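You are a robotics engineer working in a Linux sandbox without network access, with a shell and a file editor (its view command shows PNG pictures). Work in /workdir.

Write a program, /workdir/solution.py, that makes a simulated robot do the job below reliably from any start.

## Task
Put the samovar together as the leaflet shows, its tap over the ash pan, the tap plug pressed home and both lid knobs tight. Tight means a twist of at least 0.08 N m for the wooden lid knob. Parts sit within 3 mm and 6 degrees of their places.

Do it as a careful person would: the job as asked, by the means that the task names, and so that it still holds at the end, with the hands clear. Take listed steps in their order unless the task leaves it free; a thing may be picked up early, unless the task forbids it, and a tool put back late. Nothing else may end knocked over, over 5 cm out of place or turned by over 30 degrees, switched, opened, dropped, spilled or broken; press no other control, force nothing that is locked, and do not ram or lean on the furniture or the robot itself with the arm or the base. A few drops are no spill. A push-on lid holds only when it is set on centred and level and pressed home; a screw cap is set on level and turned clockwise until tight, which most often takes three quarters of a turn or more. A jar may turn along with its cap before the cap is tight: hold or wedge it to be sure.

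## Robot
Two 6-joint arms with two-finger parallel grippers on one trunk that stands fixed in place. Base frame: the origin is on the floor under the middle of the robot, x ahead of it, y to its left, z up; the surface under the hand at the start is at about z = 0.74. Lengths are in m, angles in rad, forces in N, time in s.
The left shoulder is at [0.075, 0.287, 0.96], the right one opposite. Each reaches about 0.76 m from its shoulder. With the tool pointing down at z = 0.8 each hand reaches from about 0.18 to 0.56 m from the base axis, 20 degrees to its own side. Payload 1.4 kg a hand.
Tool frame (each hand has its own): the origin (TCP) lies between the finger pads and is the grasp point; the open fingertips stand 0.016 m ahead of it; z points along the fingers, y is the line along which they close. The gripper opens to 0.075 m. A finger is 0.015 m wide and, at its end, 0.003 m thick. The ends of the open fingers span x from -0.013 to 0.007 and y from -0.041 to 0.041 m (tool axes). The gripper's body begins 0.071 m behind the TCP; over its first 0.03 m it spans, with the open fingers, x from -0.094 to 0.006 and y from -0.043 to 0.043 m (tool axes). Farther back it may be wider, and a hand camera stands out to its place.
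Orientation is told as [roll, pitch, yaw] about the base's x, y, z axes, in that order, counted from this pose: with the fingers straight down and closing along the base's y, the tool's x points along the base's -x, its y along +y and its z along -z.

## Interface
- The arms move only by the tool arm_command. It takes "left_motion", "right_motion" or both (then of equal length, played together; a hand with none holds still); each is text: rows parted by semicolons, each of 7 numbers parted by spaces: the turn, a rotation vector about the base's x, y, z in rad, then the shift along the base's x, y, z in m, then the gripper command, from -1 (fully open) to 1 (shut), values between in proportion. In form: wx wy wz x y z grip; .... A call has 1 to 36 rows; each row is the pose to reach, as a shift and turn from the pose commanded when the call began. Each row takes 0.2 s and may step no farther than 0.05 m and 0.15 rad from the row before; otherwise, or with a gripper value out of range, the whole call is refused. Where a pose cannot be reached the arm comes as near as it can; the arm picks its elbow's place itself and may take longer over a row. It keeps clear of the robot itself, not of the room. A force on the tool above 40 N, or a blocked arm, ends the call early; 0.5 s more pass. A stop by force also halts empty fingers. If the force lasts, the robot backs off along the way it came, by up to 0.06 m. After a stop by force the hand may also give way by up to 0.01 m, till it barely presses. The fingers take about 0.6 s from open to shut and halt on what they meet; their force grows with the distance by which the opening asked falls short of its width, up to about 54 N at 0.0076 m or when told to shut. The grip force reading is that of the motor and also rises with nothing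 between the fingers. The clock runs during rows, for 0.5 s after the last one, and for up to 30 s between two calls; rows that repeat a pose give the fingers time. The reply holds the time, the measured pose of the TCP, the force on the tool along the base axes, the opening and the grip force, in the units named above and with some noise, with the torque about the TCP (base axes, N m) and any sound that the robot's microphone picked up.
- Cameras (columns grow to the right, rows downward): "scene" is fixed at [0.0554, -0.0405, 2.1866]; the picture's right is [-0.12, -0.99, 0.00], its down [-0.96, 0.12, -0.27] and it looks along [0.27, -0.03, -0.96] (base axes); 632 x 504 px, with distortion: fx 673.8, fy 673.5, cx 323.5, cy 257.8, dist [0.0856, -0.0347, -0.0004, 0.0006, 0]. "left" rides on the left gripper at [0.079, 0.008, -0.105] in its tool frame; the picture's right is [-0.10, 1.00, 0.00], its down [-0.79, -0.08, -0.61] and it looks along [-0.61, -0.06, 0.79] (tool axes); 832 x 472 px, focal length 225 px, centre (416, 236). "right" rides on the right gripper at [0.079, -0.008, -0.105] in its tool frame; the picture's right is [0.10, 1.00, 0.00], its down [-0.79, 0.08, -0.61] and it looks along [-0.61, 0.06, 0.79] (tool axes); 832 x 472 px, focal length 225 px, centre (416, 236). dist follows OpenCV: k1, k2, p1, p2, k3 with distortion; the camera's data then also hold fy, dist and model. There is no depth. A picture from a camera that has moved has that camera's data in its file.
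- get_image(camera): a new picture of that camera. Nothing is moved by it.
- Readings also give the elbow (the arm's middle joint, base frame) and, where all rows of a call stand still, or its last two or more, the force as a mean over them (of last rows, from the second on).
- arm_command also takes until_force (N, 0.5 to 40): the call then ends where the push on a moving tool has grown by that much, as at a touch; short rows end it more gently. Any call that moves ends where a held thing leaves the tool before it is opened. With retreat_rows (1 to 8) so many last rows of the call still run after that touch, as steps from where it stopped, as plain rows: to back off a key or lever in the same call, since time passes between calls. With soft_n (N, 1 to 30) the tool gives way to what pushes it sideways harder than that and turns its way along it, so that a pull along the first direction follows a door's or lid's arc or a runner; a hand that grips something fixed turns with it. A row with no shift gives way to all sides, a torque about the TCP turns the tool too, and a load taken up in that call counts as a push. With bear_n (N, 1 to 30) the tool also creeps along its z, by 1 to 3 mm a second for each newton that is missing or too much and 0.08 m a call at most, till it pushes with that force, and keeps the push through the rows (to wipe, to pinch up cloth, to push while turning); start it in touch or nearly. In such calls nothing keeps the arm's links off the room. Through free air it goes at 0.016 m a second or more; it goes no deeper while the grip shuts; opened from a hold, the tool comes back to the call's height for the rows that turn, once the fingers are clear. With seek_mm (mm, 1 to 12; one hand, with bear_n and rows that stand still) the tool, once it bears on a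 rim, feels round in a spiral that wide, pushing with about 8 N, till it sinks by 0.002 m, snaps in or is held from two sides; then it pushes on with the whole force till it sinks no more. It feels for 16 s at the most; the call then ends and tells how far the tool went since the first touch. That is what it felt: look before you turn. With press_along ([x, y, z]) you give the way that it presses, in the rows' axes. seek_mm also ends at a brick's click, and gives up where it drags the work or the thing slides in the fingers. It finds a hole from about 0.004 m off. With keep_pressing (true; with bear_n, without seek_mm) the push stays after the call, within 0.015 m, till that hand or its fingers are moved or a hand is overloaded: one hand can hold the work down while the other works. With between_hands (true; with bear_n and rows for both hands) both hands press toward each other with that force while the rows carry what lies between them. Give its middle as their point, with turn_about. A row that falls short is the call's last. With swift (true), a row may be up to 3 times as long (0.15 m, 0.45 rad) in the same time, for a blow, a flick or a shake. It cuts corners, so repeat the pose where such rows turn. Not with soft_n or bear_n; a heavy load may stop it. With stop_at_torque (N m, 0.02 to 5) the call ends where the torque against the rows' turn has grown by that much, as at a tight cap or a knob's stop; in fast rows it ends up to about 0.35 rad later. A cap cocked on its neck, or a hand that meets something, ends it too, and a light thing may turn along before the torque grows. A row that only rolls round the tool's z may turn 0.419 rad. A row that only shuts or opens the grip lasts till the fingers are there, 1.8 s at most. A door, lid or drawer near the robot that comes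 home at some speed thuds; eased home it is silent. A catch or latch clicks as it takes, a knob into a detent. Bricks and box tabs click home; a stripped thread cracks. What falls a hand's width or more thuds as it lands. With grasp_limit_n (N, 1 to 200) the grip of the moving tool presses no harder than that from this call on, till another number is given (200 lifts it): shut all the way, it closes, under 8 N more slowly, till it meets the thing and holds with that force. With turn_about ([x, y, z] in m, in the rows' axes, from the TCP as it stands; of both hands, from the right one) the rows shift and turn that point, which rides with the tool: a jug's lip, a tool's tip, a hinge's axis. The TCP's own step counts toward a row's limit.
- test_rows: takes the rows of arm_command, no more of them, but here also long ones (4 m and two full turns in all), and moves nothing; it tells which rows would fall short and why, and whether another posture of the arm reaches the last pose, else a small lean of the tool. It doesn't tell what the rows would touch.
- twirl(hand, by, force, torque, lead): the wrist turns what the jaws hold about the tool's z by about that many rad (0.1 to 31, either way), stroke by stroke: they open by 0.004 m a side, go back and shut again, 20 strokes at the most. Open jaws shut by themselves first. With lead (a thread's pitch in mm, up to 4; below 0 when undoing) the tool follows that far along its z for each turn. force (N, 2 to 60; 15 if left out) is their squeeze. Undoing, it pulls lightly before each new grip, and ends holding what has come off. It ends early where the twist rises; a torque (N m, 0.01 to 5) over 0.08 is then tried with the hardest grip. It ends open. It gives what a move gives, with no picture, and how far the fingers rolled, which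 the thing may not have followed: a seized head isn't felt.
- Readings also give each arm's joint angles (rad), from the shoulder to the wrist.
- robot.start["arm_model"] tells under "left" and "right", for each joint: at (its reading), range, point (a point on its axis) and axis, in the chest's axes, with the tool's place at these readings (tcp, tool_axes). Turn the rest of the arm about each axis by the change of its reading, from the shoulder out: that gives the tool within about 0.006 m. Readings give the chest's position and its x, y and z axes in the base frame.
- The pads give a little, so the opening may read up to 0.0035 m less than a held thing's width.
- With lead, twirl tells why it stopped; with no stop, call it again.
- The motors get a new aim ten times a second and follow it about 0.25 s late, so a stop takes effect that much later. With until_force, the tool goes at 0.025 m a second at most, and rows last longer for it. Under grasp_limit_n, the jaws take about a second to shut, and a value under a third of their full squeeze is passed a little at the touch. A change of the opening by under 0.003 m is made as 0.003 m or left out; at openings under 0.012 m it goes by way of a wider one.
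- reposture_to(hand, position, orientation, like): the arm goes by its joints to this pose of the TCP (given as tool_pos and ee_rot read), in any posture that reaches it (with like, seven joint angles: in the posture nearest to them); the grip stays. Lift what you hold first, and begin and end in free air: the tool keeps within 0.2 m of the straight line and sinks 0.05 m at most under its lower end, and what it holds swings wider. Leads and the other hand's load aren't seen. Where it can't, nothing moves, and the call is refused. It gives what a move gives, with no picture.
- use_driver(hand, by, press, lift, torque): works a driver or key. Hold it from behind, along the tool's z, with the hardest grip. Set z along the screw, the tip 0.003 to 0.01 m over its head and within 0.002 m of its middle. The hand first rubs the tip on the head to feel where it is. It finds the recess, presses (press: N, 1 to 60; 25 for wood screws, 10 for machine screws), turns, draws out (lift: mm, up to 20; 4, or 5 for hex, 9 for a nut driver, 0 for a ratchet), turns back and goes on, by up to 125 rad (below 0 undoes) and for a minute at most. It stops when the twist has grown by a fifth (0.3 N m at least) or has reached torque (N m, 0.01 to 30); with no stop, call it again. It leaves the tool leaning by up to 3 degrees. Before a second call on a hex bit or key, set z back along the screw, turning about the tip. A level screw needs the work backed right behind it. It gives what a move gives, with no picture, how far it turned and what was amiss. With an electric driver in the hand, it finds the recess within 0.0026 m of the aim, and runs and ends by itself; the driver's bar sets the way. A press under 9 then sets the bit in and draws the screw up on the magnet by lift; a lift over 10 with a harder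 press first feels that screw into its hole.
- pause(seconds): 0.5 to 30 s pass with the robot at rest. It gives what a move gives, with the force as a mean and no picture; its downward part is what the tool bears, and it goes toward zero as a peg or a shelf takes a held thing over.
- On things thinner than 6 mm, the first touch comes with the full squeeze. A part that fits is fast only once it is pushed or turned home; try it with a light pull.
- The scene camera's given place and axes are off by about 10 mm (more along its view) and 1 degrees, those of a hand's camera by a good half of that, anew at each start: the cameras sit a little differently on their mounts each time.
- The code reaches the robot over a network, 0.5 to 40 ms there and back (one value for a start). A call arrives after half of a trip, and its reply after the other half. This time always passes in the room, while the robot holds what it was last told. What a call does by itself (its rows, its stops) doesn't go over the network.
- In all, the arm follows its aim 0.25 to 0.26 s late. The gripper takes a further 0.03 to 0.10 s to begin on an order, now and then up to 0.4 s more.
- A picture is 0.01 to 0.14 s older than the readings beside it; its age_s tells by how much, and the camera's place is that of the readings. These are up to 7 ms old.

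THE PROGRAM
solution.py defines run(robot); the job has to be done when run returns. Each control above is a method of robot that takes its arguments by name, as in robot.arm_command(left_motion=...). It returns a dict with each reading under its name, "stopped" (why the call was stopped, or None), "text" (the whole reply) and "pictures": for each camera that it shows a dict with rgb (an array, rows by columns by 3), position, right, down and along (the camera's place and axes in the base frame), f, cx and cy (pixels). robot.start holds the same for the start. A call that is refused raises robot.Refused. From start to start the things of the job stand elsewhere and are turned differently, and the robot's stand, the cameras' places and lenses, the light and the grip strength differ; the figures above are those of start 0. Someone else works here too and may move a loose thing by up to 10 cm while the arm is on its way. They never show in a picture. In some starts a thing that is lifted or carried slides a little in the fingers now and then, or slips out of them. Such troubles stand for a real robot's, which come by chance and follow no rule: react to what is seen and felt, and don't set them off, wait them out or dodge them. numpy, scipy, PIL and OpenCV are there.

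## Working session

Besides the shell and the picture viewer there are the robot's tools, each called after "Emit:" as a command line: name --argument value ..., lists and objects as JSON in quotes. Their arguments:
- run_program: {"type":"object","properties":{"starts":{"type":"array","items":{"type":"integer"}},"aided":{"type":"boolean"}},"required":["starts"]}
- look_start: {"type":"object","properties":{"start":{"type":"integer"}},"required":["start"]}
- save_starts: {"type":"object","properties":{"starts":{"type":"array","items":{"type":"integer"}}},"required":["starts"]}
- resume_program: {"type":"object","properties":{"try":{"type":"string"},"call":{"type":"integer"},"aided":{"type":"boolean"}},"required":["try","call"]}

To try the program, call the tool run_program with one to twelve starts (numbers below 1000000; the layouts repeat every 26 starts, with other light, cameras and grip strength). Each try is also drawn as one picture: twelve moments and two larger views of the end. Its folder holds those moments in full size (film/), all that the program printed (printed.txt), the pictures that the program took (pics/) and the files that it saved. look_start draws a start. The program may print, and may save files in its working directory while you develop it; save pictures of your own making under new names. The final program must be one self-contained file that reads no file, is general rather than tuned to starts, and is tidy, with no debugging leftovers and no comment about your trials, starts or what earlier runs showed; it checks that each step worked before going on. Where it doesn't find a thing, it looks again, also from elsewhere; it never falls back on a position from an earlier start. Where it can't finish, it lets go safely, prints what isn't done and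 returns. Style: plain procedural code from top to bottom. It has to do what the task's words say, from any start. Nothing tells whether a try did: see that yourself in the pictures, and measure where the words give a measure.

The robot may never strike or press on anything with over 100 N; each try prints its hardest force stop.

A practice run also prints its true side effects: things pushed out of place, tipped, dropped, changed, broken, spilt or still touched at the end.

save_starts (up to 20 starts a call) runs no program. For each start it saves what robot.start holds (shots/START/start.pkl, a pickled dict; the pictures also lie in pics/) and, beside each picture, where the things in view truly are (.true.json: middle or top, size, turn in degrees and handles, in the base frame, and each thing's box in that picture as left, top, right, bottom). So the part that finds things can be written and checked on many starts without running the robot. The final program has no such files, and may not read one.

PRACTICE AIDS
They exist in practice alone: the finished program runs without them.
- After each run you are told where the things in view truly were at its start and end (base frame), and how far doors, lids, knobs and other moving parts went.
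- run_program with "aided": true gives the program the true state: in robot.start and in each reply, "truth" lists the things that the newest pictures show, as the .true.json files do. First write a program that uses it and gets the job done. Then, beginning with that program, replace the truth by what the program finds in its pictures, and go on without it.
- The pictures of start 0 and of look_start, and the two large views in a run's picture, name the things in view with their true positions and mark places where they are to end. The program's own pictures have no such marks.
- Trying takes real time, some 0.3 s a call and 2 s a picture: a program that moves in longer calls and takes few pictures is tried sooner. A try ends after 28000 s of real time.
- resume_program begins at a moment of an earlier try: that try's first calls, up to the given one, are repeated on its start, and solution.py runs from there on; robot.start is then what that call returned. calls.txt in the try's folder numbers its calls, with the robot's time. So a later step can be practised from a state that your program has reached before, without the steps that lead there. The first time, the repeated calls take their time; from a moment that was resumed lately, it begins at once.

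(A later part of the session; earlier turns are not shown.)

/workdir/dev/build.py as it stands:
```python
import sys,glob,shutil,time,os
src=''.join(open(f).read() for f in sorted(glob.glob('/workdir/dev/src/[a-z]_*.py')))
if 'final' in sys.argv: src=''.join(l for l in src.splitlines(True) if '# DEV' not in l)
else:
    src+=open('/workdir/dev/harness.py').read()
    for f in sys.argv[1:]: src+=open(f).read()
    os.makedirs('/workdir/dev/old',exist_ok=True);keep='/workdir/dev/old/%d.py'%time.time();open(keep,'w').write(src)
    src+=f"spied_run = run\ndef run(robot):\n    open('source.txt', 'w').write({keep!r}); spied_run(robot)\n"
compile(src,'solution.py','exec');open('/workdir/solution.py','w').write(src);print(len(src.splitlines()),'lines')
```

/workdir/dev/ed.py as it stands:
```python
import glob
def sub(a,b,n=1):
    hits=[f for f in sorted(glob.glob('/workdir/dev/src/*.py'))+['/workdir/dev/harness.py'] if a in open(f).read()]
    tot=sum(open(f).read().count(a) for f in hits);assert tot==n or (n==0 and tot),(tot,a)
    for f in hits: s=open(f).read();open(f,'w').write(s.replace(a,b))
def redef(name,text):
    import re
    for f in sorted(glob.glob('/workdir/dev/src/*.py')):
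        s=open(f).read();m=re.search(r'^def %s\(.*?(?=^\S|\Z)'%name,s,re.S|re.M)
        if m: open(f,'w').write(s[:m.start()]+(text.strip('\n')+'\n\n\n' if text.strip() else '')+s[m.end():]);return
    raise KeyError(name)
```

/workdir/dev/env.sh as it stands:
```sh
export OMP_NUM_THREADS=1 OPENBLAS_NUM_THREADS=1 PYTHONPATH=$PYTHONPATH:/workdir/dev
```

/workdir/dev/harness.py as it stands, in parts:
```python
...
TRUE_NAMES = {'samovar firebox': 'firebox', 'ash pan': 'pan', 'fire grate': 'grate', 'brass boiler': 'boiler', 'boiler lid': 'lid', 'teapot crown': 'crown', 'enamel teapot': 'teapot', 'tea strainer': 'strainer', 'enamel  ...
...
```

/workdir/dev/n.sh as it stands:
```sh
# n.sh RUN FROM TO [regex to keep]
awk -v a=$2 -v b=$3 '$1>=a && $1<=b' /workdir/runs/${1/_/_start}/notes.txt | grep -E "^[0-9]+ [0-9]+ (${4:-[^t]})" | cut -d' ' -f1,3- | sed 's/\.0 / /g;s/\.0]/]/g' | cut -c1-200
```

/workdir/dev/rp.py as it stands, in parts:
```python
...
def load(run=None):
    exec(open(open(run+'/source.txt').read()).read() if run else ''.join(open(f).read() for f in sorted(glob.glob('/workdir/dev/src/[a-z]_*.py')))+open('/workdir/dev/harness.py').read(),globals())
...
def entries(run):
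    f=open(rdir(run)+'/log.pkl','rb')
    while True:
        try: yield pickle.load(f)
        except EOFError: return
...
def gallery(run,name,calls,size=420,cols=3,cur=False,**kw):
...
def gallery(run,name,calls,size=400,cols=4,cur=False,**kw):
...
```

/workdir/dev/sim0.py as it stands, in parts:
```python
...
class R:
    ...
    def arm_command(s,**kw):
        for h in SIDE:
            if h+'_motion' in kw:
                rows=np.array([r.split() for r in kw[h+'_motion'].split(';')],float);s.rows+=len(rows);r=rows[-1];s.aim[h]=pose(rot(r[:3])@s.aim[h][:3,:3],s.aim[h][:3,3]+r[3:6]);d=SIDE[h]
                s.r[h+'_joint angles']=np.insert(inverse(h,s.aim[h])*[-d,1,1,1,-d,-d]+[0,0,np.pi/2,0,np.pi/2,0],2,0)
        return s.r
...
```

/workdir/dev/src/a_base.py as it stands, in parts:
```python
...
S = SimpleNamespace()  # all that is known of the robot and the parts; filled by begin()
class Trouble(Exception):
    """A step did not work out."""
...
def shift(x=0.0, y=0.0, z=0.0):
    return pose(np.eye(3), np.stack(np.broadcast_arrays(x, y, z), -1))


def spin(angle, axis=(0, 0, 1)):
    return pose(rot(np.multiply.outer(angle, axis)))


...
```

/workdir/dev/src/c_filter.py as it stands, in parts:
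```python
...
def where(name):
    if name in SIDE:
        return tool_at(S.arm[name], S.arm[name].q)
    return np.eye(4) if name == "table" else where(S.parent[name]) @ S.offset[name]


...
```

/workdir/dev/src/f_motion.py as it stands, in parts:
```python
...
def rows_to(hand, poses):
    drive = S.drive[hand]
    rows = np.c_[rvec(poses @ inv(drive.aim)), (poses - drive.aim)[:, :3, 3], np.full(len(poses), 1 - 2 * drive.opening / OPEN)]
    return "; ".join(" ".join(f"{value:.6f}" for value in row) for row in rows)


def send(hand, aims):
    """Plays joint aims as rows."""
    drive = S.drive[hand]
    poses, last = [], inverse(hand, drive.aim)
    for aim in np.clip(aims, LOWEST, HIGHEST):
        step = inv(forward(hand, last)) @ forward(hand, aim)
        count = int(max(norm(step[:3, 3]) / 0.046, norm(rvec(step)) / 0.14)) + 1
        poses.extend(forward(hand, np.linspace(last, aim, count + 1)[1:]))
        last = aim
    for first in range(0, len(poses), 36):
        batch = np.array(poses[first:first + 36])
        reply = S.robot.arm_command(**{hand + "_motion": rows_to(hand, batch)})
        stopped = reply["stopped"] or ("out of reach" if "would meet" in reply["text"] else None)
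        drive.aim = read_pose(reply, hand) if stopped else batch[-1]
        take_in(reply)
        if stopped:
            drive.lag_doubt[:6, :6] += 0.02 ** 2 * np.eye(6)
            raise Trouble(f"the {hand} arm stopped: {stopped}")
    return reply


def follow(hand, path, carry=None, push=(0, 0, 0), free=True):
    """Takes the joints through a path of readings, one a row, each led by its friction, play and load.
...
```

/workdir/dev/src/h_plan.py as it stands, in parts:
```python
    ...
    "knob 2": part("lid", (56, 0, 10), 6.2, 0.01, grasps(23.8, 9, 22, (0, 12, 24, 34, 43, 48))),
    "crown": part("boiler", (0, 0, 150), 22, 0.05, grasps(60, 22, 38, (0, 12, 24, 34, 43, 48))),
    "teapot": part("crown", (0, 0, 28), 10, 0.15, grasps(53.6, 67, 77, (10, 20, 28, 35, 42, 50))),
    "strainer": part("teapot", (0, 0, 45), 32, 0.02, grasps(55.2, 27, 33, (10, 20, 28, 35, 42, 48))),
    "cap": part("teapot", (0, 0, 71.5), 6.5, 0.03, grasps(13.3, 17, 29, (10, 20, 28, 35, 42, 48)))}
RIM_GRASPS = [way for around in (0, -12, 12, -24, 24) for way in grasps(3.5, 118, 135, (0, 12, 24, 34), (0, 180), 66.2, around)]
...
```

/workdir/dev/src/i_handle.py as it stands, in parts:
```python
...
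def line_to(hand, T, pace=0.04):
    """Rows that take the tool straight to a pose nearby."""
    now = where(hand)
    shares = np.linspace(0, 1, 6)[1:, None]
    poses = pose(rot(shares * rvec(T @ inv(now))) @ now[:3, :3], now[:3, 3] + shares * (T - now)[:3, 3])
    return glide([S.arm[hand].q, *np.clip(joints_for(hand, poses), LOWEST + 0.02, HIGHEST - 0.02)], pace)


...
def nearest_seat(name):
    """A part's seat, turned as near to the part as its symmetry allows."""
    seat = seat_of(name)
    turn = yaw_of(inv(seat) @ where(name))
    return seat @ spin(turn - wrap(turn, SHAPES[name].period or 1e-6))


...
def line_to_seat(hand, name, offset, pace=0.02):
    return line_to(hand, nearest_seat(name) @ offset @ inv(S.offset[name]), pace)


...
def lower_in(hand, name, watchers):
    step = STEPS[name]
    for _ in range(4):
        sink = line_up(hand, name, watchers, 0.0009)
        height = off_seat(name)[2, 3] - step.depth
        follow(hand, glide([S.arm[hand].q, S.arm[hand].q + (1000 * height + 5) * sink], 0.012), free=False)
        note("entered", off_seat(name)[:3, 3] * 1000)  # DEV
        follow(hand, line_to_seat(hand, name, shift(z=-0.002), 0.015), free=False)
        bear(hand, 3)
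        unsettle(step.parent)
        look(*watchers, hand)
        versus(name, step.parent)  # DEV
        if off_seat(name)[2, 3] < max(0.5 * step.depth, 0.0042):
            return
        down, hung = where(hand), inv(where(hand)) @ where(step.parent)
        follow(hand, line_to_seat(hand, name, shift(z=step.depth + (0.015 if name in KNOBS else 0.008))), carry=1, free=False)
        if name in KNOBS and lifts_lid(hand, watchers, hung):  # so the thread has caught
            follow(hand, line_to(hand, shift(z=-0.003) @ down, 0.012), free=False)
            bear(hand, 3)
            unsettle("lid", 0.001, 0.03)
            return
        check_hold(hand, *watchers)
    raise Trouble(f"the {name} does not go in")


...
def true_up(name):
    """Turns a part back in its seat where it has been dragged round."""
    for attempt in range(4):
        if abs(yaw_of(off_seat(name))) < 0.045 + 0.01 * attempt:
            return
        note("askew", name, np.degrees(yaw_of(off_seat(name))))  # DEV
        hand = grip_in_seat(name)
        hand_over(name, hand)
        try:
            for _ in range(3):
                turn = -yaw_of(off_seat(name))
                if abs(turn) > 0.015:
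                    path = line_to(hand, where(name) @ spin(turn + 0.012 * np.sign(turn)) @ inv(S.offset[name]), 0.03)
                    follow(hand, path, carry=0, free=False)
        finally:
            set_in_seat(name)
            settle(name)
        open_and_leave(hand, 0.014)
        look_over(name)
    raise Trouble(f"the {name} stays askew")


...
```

```bash
cd /workdir/dev; . env.sh; ./n.sh 025_5 459 760 'plan|grip [cts]|entered|REPLY|TROUBLE|pull|askew|VERDICT|unseen|vantage'; ./n.sh 025_5 620 760 'versus (crown|teapot|strainer|cap)'
```

```text
459 plan knob 2 -1.27 left 0.00 True [25.2 7.5] [20 30 30 28 2 5] [-46 16 4 69 4 -5]
473 vantage right 0.26 21.97 1.07
492 entered [-1.2 -0.6 4]
498 pull right 1 (np.float64(0.5), np.float64(0.6)) [-0.7 -0.8 14.1]
498 pull right -1 (np.float64(0.17), np.float64(0.3)) [0 0 0]
499 pull left 1 (np.float64(0.63), np.float64(0.6)) [-0.7 -0.8 14.1]
499 pull left -1 (np.float64(0.17), np.float64(1.2)) [0 0 0]
572 vantage left 0.21 34.42 0.52
573 vantage right 0.26 31.92 0.29
576 unseen ['grate']
576 askew lid -6.55
588 vantage left 0.27 31.32 0.43
589 vantage right 0.23 31.13 0.22
592 unseen ['pan', 'grate']
592 plan crown -1.04 left 12.00 True [30.7 7.7] [-55 49 -10 37 2 -10] [-40 12 2 63 1 -9]
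601 grip crown 61.10 60.00 54.60
606 vantage right 0.25 17.93 0.91
617 entered [0.4 0.1 17.6]
626 plan teapot -0.33 right 35.00 True [30.6 7.7] [-16 39 2 22 -23 -35] [57 19 -19 56 7 13]
639 grip teapot 53.40 53.60 54.60
644 vantage left 0.21 19.99 0.37
669 entered [-0.2 0.6 3.3]
676 vantage right 0.24 37.80 0.30
677 vantage left 0.25 28.70 0.54
680 unseen ['pan', 'grate', 'crown']
680 plan strainer -0.30 left 48.00 True [30.6 7.5] [-65 65 -30 5 -1 -3] [-39 -20 25 35 7 5]
692 grip strainer 53.80 55.20 54.60
697 vantage right 0.23 18.01 0.98
707 entered [0.3 -1.3 28.2]
716 plan cap -0.60 left 28.00 True [30.8 7.5] [-64 58 -24 26 1 -4] [-41 1 -6 66 -1 -8]
728 grip cap 12.60 13.30 55.40
733 vantage right 0.23 16.26 0.80
743 entered [-0.3 -0.5 1.5]
750 vantage left 0.26 31.79 0.46
751 vantage right 0.26 23.36 0.69
754 unseen ['grate', 'crown']
756 VERDICT pan [0 -0.2 -0.3] 0.00 0
756 VERDICT grate [-1 1 0] 0.00 0
756 VERDICT boiler [1 2 0] -0.00 0
756 VERDICT plug [-1 -0.2 -0] -1.00 0
756 VERDICT lid [-1 2 0] 0.00 0
756 VERDICT knob 1 [0 0 0] 0.00 0
756 VERDICT knob 2 [0 0 0] 0.00 0
756 VERDICT crown [0 2 1] -0.00 0
756 VERDICT teapot [-0.3 -0 -0] -2.00 0
756 VERDICT strainer [-0.7 1 2] -0.00 0
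756 VERDICT cap [-0.7 1 1.5] 0.00 0
621 versus crown true [1 1 151] yaw 2 tilt 0 mine [1.2 0.7 151.3] [-0.1 -0.1 -165.1]
626 versus crown true [1 1 151] yaw 2 tilt 0 mine [0.9 0.6 150.7] [0.2 -0.2 -0]
668 versus teapot true [-0.3 1 41] yaw 1 tilt 0 mine [-0.6 1.3 41.9] [-0.3 0.3 0.9]
673 versus teapot true [0.7 1 28] yaw 0 tilt 0 mine [0.8 1.6 29.3] [-0.4 0.2 0.2]
680 versus crown true [1 1 151] yaw 1 tilt 0 mine [1.1 1.2 150.1] [0 -0 -0]
680 versus teapot true [0.7 1 28] yaw 1 tilt 0 mine [0.5 1 29] [-0.2 -0 0.6]
680 versus teapot true [0.7 1 28] yaw 1 tilt 0 mine [0.5 1 29] [-0.2 -0 0.6]
706 versus strainer true [-0.7 1 81] yaw 15 tilt 2 mine [1 -0.7 82.7] [-0.8 1.5 -164.2]
711 versus strainer true [-1.7 1 48] yaw 17 tilt 3 mine [-0.2 -0.3 49.4] [-2.5 0.8 -163.1]
716 versus strainer true [-0.7 1 47] yaw 19 tilt 0 mine [-0.2 0.4 46.6] [-0.5 -0.3 0]
742 versus cap true [1.3 0.1 82] yaw -5 tilt 1 mine [1.1 -0.7 82] [-0.5 0.7 -150.1]
747 versus cap true [-0.7 1 73] yaw -5 tilt 1 mine [-0.5 0.7 72.5] [-0.5 0.3 -150.3]
754 versus crown true [0 2 151] yaw 1 tilt 0 mine [0.7 1.1 150.5] [-0 -0.1 -0]
754 versus teapot true [-0.3 -0 28] yaw -2 tilt 0 mine [-1.1 0.8 28.2] [-0 -0.1 -1.5]
754 versus strainer true [-0.7 1 47] yaw 19 tilt 0 mine [-1 0.8 45.1] [-0.2 0 0]
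754 versus cap true [-0.7 1 73] yaw -5 tilt 0 mine [-0.2 0.4 73.1] [0.1 -0.2 0]
754 versus cap true [-0.7 1 73] yaw -5 tilt 0 mine [-0.2 0.4 73.1] [0.1 -0.2 0]
```

View /workdir/runs/025_start5/film.png

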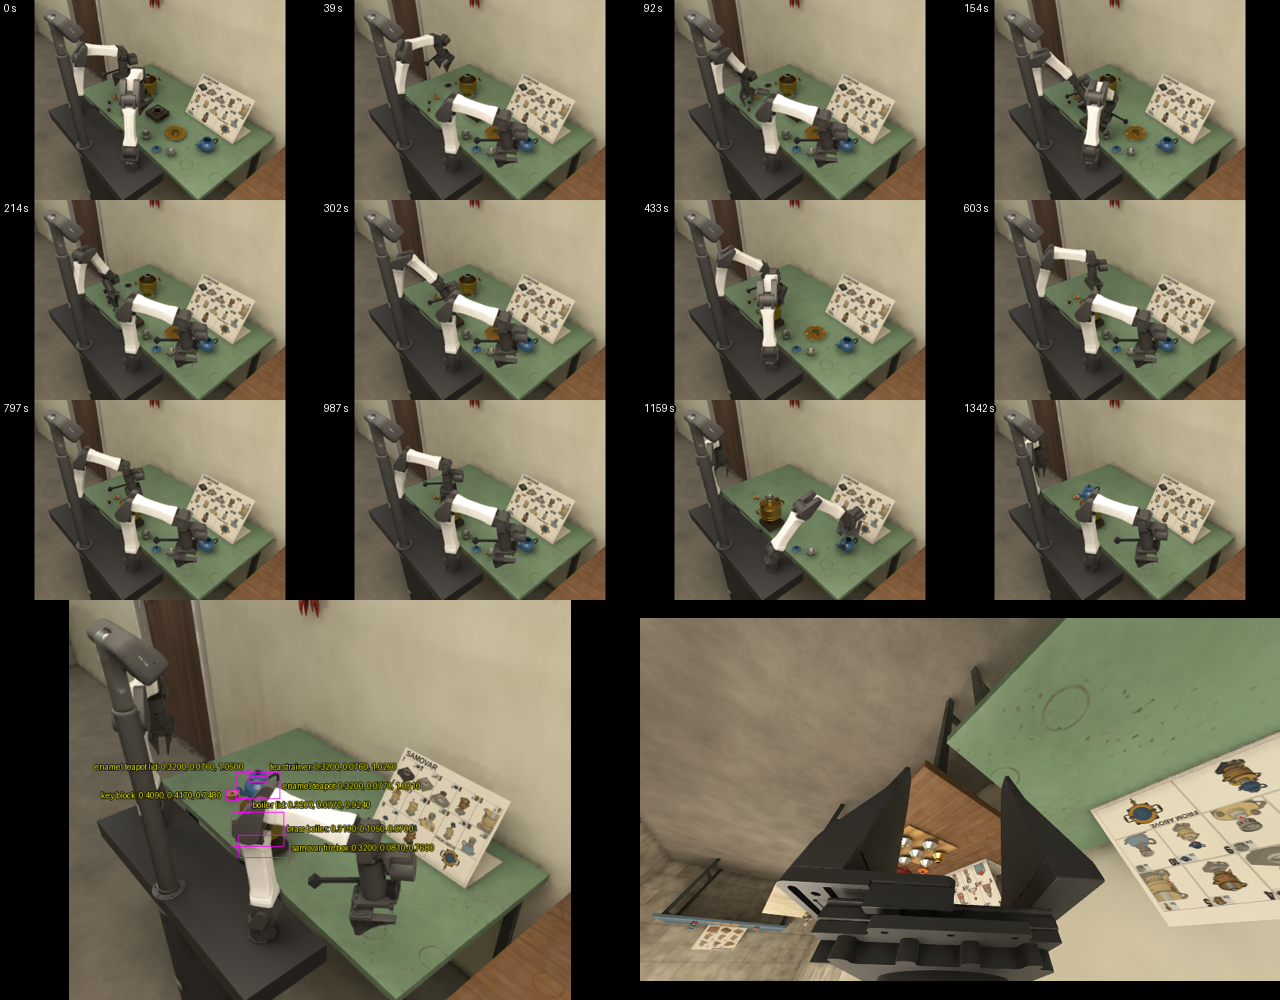

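```bash
cd /workdir/dev; . env.sh; cat > e1.py <<'X'
from ed import *
sub('(0, 0, 150), 22,','(0, 0, 151), 21,')
sub('(0, 0, 45), 32,','(0, 0, 47), 30,')
sub('(0, 0, 71.5), 6.5,','(0, 0, 73), 7,')
sub('''        reply = S.robot.arm_command(**{hand + "_motion": rows_to(hand, batch)})
''','''        try:
            reply = S.robot.arm_command(**{hand + "_motion": rows_to(hand, batch)})
        except S.robot.Refused as refusal:
            raise Trouble(f"a move of the {hand} arm was refused: {refusal}")
''')
sub('''                    path = line_to(hand, where(name) @ spin(turn + 0.012 * np.sign(turn)) @ inv(S.offset[name]), 0.03)
                    follow(hand, path, carry=0, free=False)
''','''                    follow(hand, line_to_seat(hand, name, spin(0.012 * np.sign(turn)), 0.03), carry=0, free=False)
''')
sub('''        follow(hand, line_to_seat(hand, name, shift(z=-0.002), 0.015), free=False)
''','''        x, y = (inv(nearest_seat(name)) @ where("lid"))[:2, 3] / 2 if name == "crown" else (0, 0)  # it rests on the lid
        follow(hand, line_to_seat(hand, name, shift(x, y, -0.002), 0.015), free=False)
''')
X
python e1.py; python build.py
```

```text
1993 lines
```

Emit:
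run_program --starts '[14,1,8,10]' --aided true

```text
start 14: the program ran to its end; ended at 658 s after 470 calls; force stops 0; side effects: none; picture: runs/026_start14/film.png
truly, at the start (base frame, m): samovar firebox middle [0.522, -0.014, 0.768], turned 14.0 degrees; ash pan middle [0.396, 0.169, 0.752], turned -85.0 degrees; fire grate middle [0.453, 0.433, 0.75], turned -99.0 degrees; brass boiler middle [0.618, 0.226, 0.826], turned -61.0 degrees; boiler lid middle [0.531, -0.179, 0.751], turned -86.0 degrees; teapot crown middle [0.39, 0.027, 0.759], turned -51.0 degrees; enamel teapot middle [0.554, -0.371, 0.778], turned -112.0 degrees; tea strainer middle [0.37, -0.376, 0.756], turned 167.0 degrees; enamel teapot lid middle [0.378, -0.155, 0.754], turned -26.0 degrees; tap plug middle [0.437, 0.319, 0.769], turned -96.0 degrees; wooden lid knob middle [0.311, 0.317, 0.751], turned -164.0 degrees; wooden lid knob middle [0.363, 0.261, 0.751], turned 89.0 degrees; key block middle [0.437, 0.319, 0.748], turned -96.0 degrees
truly, at the end (base frame, m): samovar firebox middle [0.339, -0.106, 0.768], turned 108.0 degrees; ash pan middle [0.439, 0.134, 0.752], turned -119.0 degrees; fire grate middle [0.453, 0.433, 0.75], turned -99.0 degrees; brass boiler middle [0.618, 0.226, 0.826], turned -61.0 degrees; boiler lid middle [0.531, -0.179, 0.751], turned -86.0 degrees; teapot crown middle [0.39, 0.027, 0.759], turned -51.0 degrees; enamel teapot middle [0.554, -0.371, 0.778], turned -112.0 degrees; tea strainer middle [0.37, -0.376, 0.756], turned 167.0 degrees; enamel teapot lid middle [0.439, -0.296, 0.754], turned -41.0 degrees; tap plug middle [0.437, 0.319, 0.769], turned -96.0 degrees; wooden lid knob middle [0.311, 0.317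, 0.751], turned -164.0 degrees; wooden lid knob middle [0.363, 0.261, 0.751], turned 89.0 degrees; key block middle [0.437, 0.319, 0.748], turned -96.0 degrees
gauge [-8.7 0.6 -2.6] median 1.1 teapot(7mm 0deg) missing []
Trying again, since the fingers missed the firebox.
Trying again, since the right arm stopped: stopped in row 22 (right hand): the held thing left the tool; the commanded pose is now the measured one.
Trying again, since the firebox is not where it was.
Trying again, since the pan does not go in.
Trying again, since the pan does not go in.
Trying again, since the pan does not go in.
Trying again, since no hand can bring the pan to its place.
and can bring the {name} to its place")
<run_path>.Trouble: no hand can bring the pan to its place

During handling of the above exception, another exception occurred:

Traceback (most recent call last):
  File "solution.py", line 1985, in run
    try: plain_run(Spy(robot))
         ~~~~~~~~~^^^^^^^^^^^^
  File "solution.py", line 1903, in run
    persist(name)
    ~~~~~~~^^^^^^
  File "solution.py", line 1891, in persist
    DEV.troubles = getattr(DEV, "troubles", 0) + 1; assert DEV.troubles < 7  # DEV
                                                           ^^^^^^^^^^^^^^^^
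AssertionError

done 1 off:
calls 470 time 657.8 cpu 111

start 1: the program ran to its end; ended at 1703 s after 1043 calls; force stops 0; side effects: sam crown is still touched; picture: runs/026_start1/film.png
truly, at the start (base frame, m): samovar firebox middle [0.598, 0.042, 0.768], turned -175.0 degrees; ash pan middle [0.353, 0.145, 0.752], turned -134.0 degrees; fire grate middle [0.526, 0.382, 0.75], turned -101.0 degrees; brass boiler middle [0.7, 0.339, 0.826], turned 97.0 degrees; boiler lid middle [0.547, -0.202, 0.751], turned 87.0 degrees; teapot crown middle [0.396, 0.0, 0.759], turned 160.0 degrees; enamel teapot middle [0.509, -0.436, 0.778], turned 2.0 degrees; tea strainer middle [0.337, -0.113, 0.756], turned 120.0 degrees; enamel teapot lid middle [0.364, -0.377, 0.754], turned 68.0 degrees; tap plug middle [0.54, 0.283, 0.769], turned -67.0 degrees; wooden lid knob middle [0.283, 0.035, 0.751], turned 171.0 degrees; wooden lid knob middle [0.304, 0.361, 0.751], turned -118.0 degrees; key block middle [0.54, 0.283, 0.748], turned -67.0 degrees
truly, at the end (base frame, m): samovar firebox middle [0.335, 0.131, 0.768], turned -163.0 degrees; ash pan middle [0.33, 0.154, 0.766], turned -163.0 degrees; brass boiler middle [0.329, 0.155, 0.87], turned -163.0 degrees; boiler lid middle [0.336, 0.13, 0.924], turned -162.0 degrees; teapot crown middle [0.347, 0.122, 0.981], turned 132.0 degrees; enamel teapot middle [0.509, -0.436, 0.778], turned 2.0 degrees; tea strainer middle [0.337, -0.113, 0.756], turned 120.0 degrees; enamel teapot lid middle [0.364, -0.377, 0.754], turned 68.0 degrees; tap plug middle [0.308, 0.22, 0.857], turned -166.0 degrees; wooden lid knob middle [0.283, 0.113, 0.934], turned 141.0 degrees; wooden lid knob middle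 [0.389, 0.148, 0.934], turned -84.0 degrees; key block middle [0.539, 0.283, 0.748], turned -69.0 degrees
gauge [-3.8 -1.5 1.2] median 1.7 teapot(8mm 0deg) missing []
Trying again, since the pan is not where it was.
Trying again, since the right arm stopped: stopped in row 9 (right hand): the arm was blocked; the commanded pose is now the measured one.
Trying again, since the pan does not go in.
Trying again, since the fingers missed the knob 2.
Trying again, since the knob 2 is not where it was.
Trying again, since the knob 2 is not where it was.
Trying again, since the crown does not go in.
er_in
    raise Trouble(f"the {name} does not go in")
<run_path>.Trouble: the crown does not go in

During handling of the above exception, another exception occurred:

Traceback (most recent call last):
  File "solution.py", line 1985, in run
    try: plain_run(Spy(robot))
         ~~~~~~~~~^^^^^^^^^^^^
  File "solution.py", line 1903, in run
    persist(name)
    ~~~~~~~^^^^^^
  File "solution.py", line 1891, in persist
    DEV.troubles = getattr(DEV, "troubles", 0) + 1; assert DEV.troubles < 7  # DEV
                                                           ^^^^^^^^^^^^^^^^
AssertionError

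done 8 off:
calls 1043 time 1702.4 cpu 170

start 8: the program ran to its end; ended at 1640 s after 961 calls; force stops 0; side effects: none; picture: runs/026_start8/film.png
truly, at the start (base frame, m): samovar firebox middle [0.546, 0.022, 0.768], turned 90.0 degrees; ash pan middle [0.295, 0.208, 0.752], turned -98.0 degrees; fire grate middle [0.515, 0.441, 0.75], turned -101.0 degrees; brass boiler middle [0.497, 0.231, 0.826], turned -85.0 degrees; boiler lid middle [0.529, -0.152, 0.751], turned 95.0 degrees; teapot crown middle [0.261, -0.256, 0.759], turned -77.0 degrees; enamel teapot middle [0.452, -0.387, 0.778], turned -61.0 degrees; tea strainer middle [0.399, -0.034, 0.756], turned 105.0 degrees; enamel teapot lid middle [0.403, -0.144, 0.754], turned 10.0 degrees; tap plug middle [0.382, 0.411, 0.769], turned -119.0 degrees; wooden lid knob middle [0.237, 0.123, 0.751], turned 80.0 degrees; wooden lid knob middle [0.255, 0.306, 0.751], turned -127.0 degrees; key block middle [0.382, 0.411, 0.748], turned -119.0 degrees
truly, at the end (base frame, m): samovar firebox middle [0.296, -0.12, 0.768], turned 180.0 degrees; ash pan middle [0.297, -0.096, 0.766], turned 180.0 degrees; brass boiler middle [0.297, -0.096, 0.87], turned -180.0 degrees; boiler lid middle [0.296, -0.122, 0.924], turned -180.0 degrees; teapot crown middle [0.297, -0.122, 0.954], turned -135.0 degrees; enamel teapot middle [0.298, -0.122, 1.001], turned -180.0 degrees; tea strainer middle [0.297, -0.122, 1.026], turned 135.0 degrees; enamel teapot lid middle [0.298, -0.121, 1.05], turned 13.0 degrees; tap plug middle [0.297, -0.028, 0.857], turned 180.0 degrees; wooden lid knob middle [0.24, -0.122, 0.934], turned 51.0 degrees; wooden lid knob middle [0.352, -0.122, 0.934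], turned -115.0 degrees; key block middle [0.39, 0.406, 0.748], turned -118.0 degrees
gauge [-17.3 0.1 5.0] median 1.4 firebox(1mm -180deg) teapot(6mm 0deg) grate(4mm 0deg) missing []
Trying again, since the firebox does not sit right.
Trying again, since the left arm stopped: stopped in row 10 (left hand): the held thing left the tool; the commanded pose is now the measured one.
Trying again, since the left arm stopped: out of reach.
done 12 off:
calls 961 time 1640.1 cpu 166

start 10: the program ran to its end; ended at 1365 s after 774 calls; force stops 0; side effects: none; picture: runs/026_start10/film.png
truly, at the start (base frame, m): samovar firebox middle [0.531, 0.025, 0.768], turned -90.0 degrees; ash pan middle [0.329, 0.067, 0.752], turned 100.0 degrees; fire grate middle [0.554, 0.507, 0.75], turned -21.0 degrees; brass boiler middle [0.632, 0.23, 0.826], turned -90.0 degrees; boiler lid middle [0.469, -0.188, 0.751], turned -83.0 degrees; teapot crown middle [0.643, 0.008, 0.759], turned 177.0 degrees; enamel teapot middle [0.535, -0.399, 0.778], turned 170.0 degrees; tea strainer middle [0.318, -0.082, 0.756], turned -57.0 degrees; enamel teapot lid middle [0.326, -0.35, 0.754], turned 76.0 degrees; tap plug middle [0.465, 0.393, 0.769], turned -72.0 degrees; wooden lid knob middle [0.495, -0.071, 0.751], turned 100.0 degrees; wooden lid knob middle [0.299, 0.189, 0.751], turned -13.0 degrees; key block middle [0.465, 0.393, 0.748], turned -72.0 degrees
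truly, at the end (base frame, m): samovar firebox middle [0.325, 0.071, 0.768], turned -179.0 degrees; ash pan middle [0.326, 0.094, 0.766], turned -179.0 degrees; brass boiler middle [0.326, 0.098, 0.87], turned -178.0 degrees; boiler lid middle [0.326, 0.073, 0.924], turned 3.0 degrees; teapot crown middle [0.327, 0.071, 0.954], turned 163.0 degrees; enamel teapot middle [0.327, 0.071, 1.001], turned -179.0 degrees; tea strainer middle [0.327, 0.073, 1.026], turned -64.0 degrees; enamel teapot lid middle [0.328, 0.073, 1.05], turned -179.0 degrees; tap plug middle [0.324, 0.166, 0.857], turned 2.0 degrees; wooden lid knob middle [0.27, 0.07, 0.934], turned 98.0 degrees; wooden lid knob middle [0.382, 0.076, 0.934], turned -87.0 degrees; key block middle [0.467, 0.393, 0.748], turned -72.0 degrees
gauge [-11.0 -3.5 -13.3] median 1.8 teapot(5mm -0deg) boiler(4mm -1deg) missing []
done 12 off: cap [-1.7 -2.0 0.0] 0deg tilt0
calls 774 time 1364.6 cpu 137
```

```bash
cd /workdir/dev; . env.sh; ./n.sh 026_14 44 150 'plan|grip|hold|down|REPLY|TROUBLE|placed|find|turn|site|vantage' | cut -c1-150; ./n.sh 026_14 46 58 'steer|track firebox'
```

```text
46 plan firebox 0.45 right 0.00 True [32.5 -10] [27 66 -47 69 -3 107] [43 28 21 38 -3 -63]
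59 grip firebox 0.00 68.40 39.50
59 TROUBLE the fingers missed the firebox
62 plan firebox 2.29 right 24.00 False [35 -14] [31 54 -23 33 -2 1] [29 15 42 7 3 12]
72 grip firebox 65.60 68.40 57.20
75 hold firebox 65.60 [-0.7 -0.2 0.5] [0.1 -0.4 0.1] tilt 1.10 z 20.07 mass 1.11
77 hold firebox 65.60 [-0.6 -0.2 0.6] [0.2 -0.4 0.1] tilt 0.91 z 37.25 mass 1.10
79 down firebox 0.03 0.35
84 plan firebox -1.07 right 0.00 True [32.5 -10] [36 26 26 36 -3 -85] [28 27 24 37 -3 73]
91 grip firebox 67.70 68.40 56.90
94 hold firebox 67.70 [-0.6 1.2 -1] [0.2 0.2 0] tilt 0.44 z 31.78 mass 1.17
95 REPLY arm_command stopped in row 22 (right hand): the held thing left the tool; the commanded pose is now the measured one ["right joints allow a t
95 TROUBLE the right arm stopped: stopped in row 22 (right hand): the held thing left the tool; the commanded pose is now the measured one
100 vantage left 0.35 58.01 0.48
102 plan firebox -1.33 right 0.00 True [32.5 -10] [37 27 25 36 -3 -23] [32 32 16 40 -3 31]
105 TROUBLE the firebox is not where it was
107 vantage left 0.35 56.55 0.46
110 vantage right 0.39 53.86 1.21
112 turn firebox 0.00 0.00 [-0.4]
112 find firebox [0.3 -0.1] [0.3 -0.1] 0.64 2
112 find firebox [0.2 -0.2] [0.3 -0.2] 0.06 2
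112 find firebox [0.4 0.1] [0.4 0.2] 0.08 1
112 plan firebox -0.93 right 0.00 True [32.5 -10] [25 19 37 32 -3 88] [44 25 28 35 -4 -92]
119 grip firebox 67.70 68.40 56.70
122 hold firebox 67.70 [0.1 -0.1 -0.1] [0.1 -0.1 -0.3] tilt 1.07 z 28.78 mass 1.32
125 hold firebox 67.70 [0.1 -0.1 -0.1] [0.1 -0.1 -0.3] tilt 1.46 z 32.48 mass 1.29
127 down firebox 0.10 0.33
132 placed firebox
132 vantage right 0.28 39.68 1.03
133 vantage left 0.25 35.11 0.25
136 turn firebox 0.00 0.00 [-19.5]
136 plan pan 0.05 left 25.00 True [32.2 -7.6] [-30 23 45 4 -16 -29] [-49 35 19 15 10 28]
148 grip pan 17.30 17.00 56.80
46 track firebox False 0.39 0.95 1.00 1118.53 1.87 [1 1.2 0.5 -0.4 -3.2 20.1]
48 track firebox True 0.63 0.97 0.95 1077.15 3.73 [5.3 7.3 -0.5 1.6 -2.5 104.6]
50 track firebox False 0.55 0.96 0.91 1034.01 4.77 [4.7 0.8 1.5 -1.8 -3.8 1.6]
50 steer right [4.1 0.9 1.5] [0.2 -0 0.1] 3.23
51 steer right [1.5 -1.6 -5.3] [-0.3 0.8 -0.1] 2.53
52 steer right [-0.7 0.4 2.6] [-0.3 0.1 0.3] 1.12
55 track firebox True 0.63 0.95 0.91 1028.53 2.99 [3.3 1.1 1.2 -1.3 -5.8 1.4]
55 steer right [-4.8 -2.5 -13.2] [-1.2 1.8 -0] 9.71
56 steer right [-7.8 -4.3 -14.2] [-1.7 2.6 0.1] 11.51
57 steer right [-6.7 -4.9 -14.4] [-1.8 2.2 0.1] 11.36
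```

```bash
cd /workdir/dev; . env.sh; cat >> rp.py <<'X'

def history(run,name,a=0,b=1e9):
    last=None
    for i,e in enumerate(entries(run)):
        if i>b: break
        r=e if i==0 else e[2]
        if i>=a and (i==0 or e[0]=='get_image'):
            now=[(t['centre'],t['yaw'],t['tilt']) for t in r.get('truth',[]) if TRUE_NAMES.get(t['name'])==name]
            if now and now!=last: print(i,*now);last=now
X
python - <<'X'
exec(open('rp.py').read())
load();history('026_14','firebox',0,140)
gallery('026_14','firebox',[46,48,102,105,109,112,136],size=330,cols=4,lines=False)
X
```

```text
0 ([0.522, -0.014, 0.768], 14.0, 0)
75 ([0.517, -0.017, 0.788], 14.0, 1)
77 ([0.36, -0.137, 0.805], 0.0, 1)
84 ([0.359, -0.136, 0.768], -1.0, 0)
94 ([0.359, -0.136, 0.798], 0.0, 0)
102 ([0.312, -0.13, 0.768], -94.0, 0)
122 ([0.309, -0.134, 0.796], -94.0, 1)
125 ([0.333, -0.093, 0.801], 106.0, 1)
132 ([0.336, -0.097, 0.768], 105.0, 0)
gauge [-8.7 0.6 -2.6] median 1.1 teapot(7mm 0deg) missing []
Trying again, since the fingers missed the firebox.
Trying again, since the right arm stopped: stopped in row 22 (right hand): the held thing left the tool; the commanded pose is now the measured one.
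Trying again, since the firebox is not where it was.
```

View /tmp/a.png

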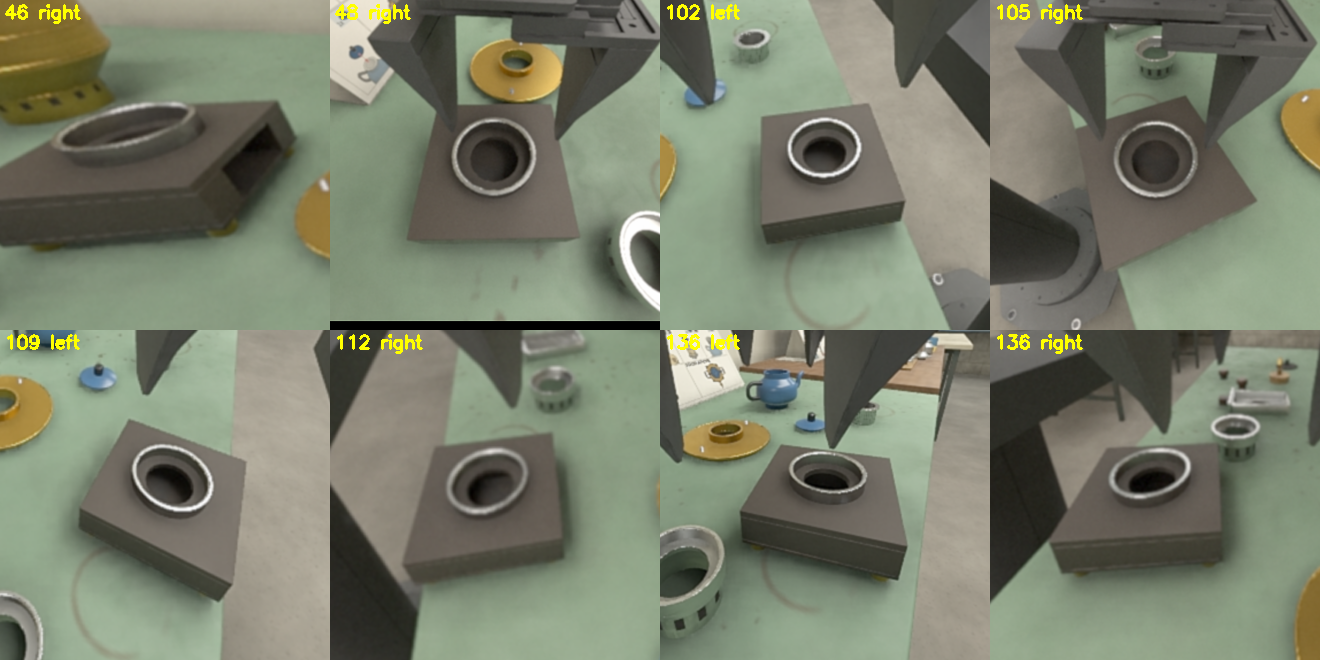

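```bash
cd /workdir/dev; . env.sh; python - <<'X' | tail -3
exec(open('rp.py').read())
gallery('026_14','firebox',[46,48,50,55],size=400,cols=4,half=170)
X
./n.sh 026_14 0 50 'track' | awk '$1>=40 || $3=="firebox"' | cut -c1-120; sed -n '/^def edge_offsets/,/^def fit_part/p' src/d_vision.py
```

```text
gauge [-8.7 0.6 -2.6] median 1.1 teapot(7mm 0deg) missing []
5 track firebox True 0.67 0.97 1.00 798.52 0.32 [-0 0 -0.1 1.8 0.2 0.1]
7 track firebox True 0.64 0.97 1.00 999.34 0.56 [-0.2 0.2 -0.3 2 0.3 -1.1]
9 track firebox True 0.57 0.96 0.93 1223.90 0.81 [-0.2 -0.5 -0.4 0.9 -0.9 2.7]
11 track firebox True 0.61 0.91 0.99 403.13 0.14 [-0.1 0.1 -0 0 0.2 0.3]
13 track firebox True 0.62 0.96 1.00 640.98 0.29 [-0.1 0 -0.2 0.9 -0.3 0.7]
16 track firebox True 0.70 0.95 0.36 202.58 1.80 [0.1 4.9 -13.7 -7.6 37 -53.4]
18 track firebox True 0.68 0.98 1.00 830.26 1.60 [-0.9 4.3 4.1 7.8 -2.4 3.7]
20 track firebox True 0.73 0.98 1.00 851.53 0.71 [-0.5 -0.2 0.8 2.9 -1.1 0.5]
22 track firebox True 0.67 0.99 0.78 790.52 1.11 [-0.2 -2.9 -0.3 -0.2 0.4 -2.9]
24 track firebox True 0.61 0.95 0.72 244.38 0.56 [-0.1 1.2 0.3 -0 -0.3 2.3]
26 track firebox True 0.67 0.95 1.00 639.29 0.71 [0.2 -1.8 -1.2 -3 0.2 -1.6]
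37 track firebox True 0.50 0.96 0.31 142.62 2.94 [-6.3 -6.3 0 0.9 -0.1 -104.2]
39 track firebox False 0.41 0.96 1.00 1119.56 2.45 [1.3 1.7 0.6 0.1 -3.9 30.1]
46 track teapot True 0.70 0.94 0.32 214.78 0.84 [0.4 -0.4 0.7 1.1 -0.7 0.6]
46 track strainer True 0.51 0.98 0.90 335.79 0.79 [-0.3 -0.2 0.5 0.1 1.5 0.3]
46 track lid True 0.61 0.93 0.76 381.47 0.81 [-0 -0.2 -0.3 -0.6 -0.5 6.8]
46 track cap True 0.64 0.89 1.00 255.91 0.31 [0.1 0 -0 0.2 -1 0]
46 track firebox False 0.39 0.95 1.00 1118.53 1.87 [1 1.2 0.5 -0.4 -3.2 20.1]
46 track boiler True 0.57 0.95 0.57 691.23 0.42 [0.1 -0.2 -0.1 -0.3 -0.1 1]
48 track firebox True 0.63 0.97 0.95 1077.15 3.73 [5.3 7.3 -0.5 1.6 -2.5 104.6]
48 track lid True 0.52 0.94 0.89 370.37 0.76 [0.3 -1.2 0.1 -0.7 0.2 0.1]
48 track crown True 0.54 0.95 0.98 512.36 1.22 [0.5 -0.6 0.4 0.8 2.1 -0.8]
50 track firebox False 0.55 0.96 0.91 1034.01 4.77 [4.7 0.8 1.5 -1.8 -3.8 1.6]
50 track lid False 0.42 0.93 0.58 209.99 3.43 [-0.3 3.8 0.9 1.5 -0.4 2.2]
50 track crown True 0.48 0.94 0.79 448.80 3.52 [3.4 1.7 0.5 1.8 1.4 -4]
50 track strainer True 0.66 0.98 0.31 123.12 1.81 [2.5 -0.7 0.7 -1.3 0.5 5.3]
def edge_offsets(view, uv, normal, step, reach):
    """How far along its normal each edge is seen, and how surely."""
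    s = np.arange(-np.ceil(2.5 * reach + 2.5), np.ceil(2.5 * reach + 3.5))
    at = uv[:, None] + s[:, None] * normal[:, None]
    colours = sample(view.fine, at)
    size, strength = edge_strength(colours[:, 2:] - colours[:, :-2], sample(view.soft, at[:, 1:-1]), step)
    a, b, c = size[:, :-2], size[:, 1:-1], size[:, 2:]
    offset = s[2:-2] + np.clip(0.5 * (c - a) / np.maximum(2 * b - a - c, 1e-9), -.5, .5)
    weight = ((b > a) & (b >= c)) * strength[:, 1:-1] ** 2 * np.exp(-.5 * (offset / reach) ** 2)
    total = weight.sum(1)
    return (weight * offset).sum(1) / (total + 1e-12), total / (total + .15)


def best_move(view, edges, step, weight, T, moves, penalty):
    """Of many moves of an outline, the one that lays it best on the picture's edges."""
    some = np.searchsorted(np.cumsum(weight), (np.arange(90) + .5) / 90 * weight.sum())
    uv, normal, _ = edge_pixels(edges[some], T)
    at = uv[:, None] + np.swapaxes(pixel_motion(edges[some, :3], T) @ moves.T, 1, 2)
    ahead, behind = (sample(view.fine, at + d * normal[:, None]) for d in (1.6, -1.6))
    return moves[np.argmax(edge_strength((ahead - behind) / 2, (ahead + behind) / 2, step[some])[1].mean(0) - penalty)]


def fit(view, edges_at, T, spread):
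    """Moves an outline, expected at T with this covariance, onto the picture. None if too little of it shows."""
    edges, step, weight = edges_at(T)
    if weight.sum() < 20:
        return None
    centre = np.average(edges[:, :3], 0, weight)
    motion = pixel_motion(centre[None], T)[0]
    variances, axes = np.linalg.eigh(motion @ spread @ motion.T)
    move = np.zeros(6)
    if variances[1] > 1:
        counts = np.minimum(np.ceil(2 * np.sqrt(variances)), 18).astype(int)
        grid = np.array(list(product(*[np.linspace(-3.3, 3.3, 2 * n + 1) for n in counts])))
        grid = grid[norm(grid, axis=1) < 3.5]
        moves = grid / np.sqrt(variances) @ axes.T @ motion @ spread
        move = best_move(view, edges, step, weight, T, moves, 0.004 * (grid ** 2).sum(1))
    lever = adjoint(shift(*centre))
    floor = lever @ np.diag([0.0002 + 0.001 * norm(T[:3, 3])] * 3 + [0.004] * 3) ** 2 @ lever.T
    uv = project(apply(T, edges[:, :3]))
    depth_error = (centre - inv(T)[:3, 3]) * 0.25 / norm(uv.std(0))
    floor[:3, :3] += np.outer(depth_error, depth_error)
    for reaches in (2.2, 1.8, 1.4), (1.2, 1.0, 0.9, 0.9):
        edges, step, weight = edges_at(T @ twist(move))
        for reach in reaches:
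            uv, normal, _ = edge_pixels(edges, T @ twist(move))
            offset, sure = edge_offsets(view, uv, normal, step, reach)
            J = np.einsum("ij,ijk->ik", normal, pixel_motion(edges[:, :3], T @ twist(move)))
            weighted = J.T * sure * weight / 2.5
            soften = inv(np.eye(6) + weighted @ J @ floor)
            after = inv(soften @ weighted @ J + inv(spread))
            move = after @ soften @ weighted @ (offset + J @ move)
    return SimpleNamespace(move=move, spread=after, T=T @ twist(move), size=weight.sum(),
                           score=sure @ weight / (weight.sum() + 5), surprise=np.sqrt(move @ inv(spread) @ move))


def fit_part(view, name, T, spread):
```

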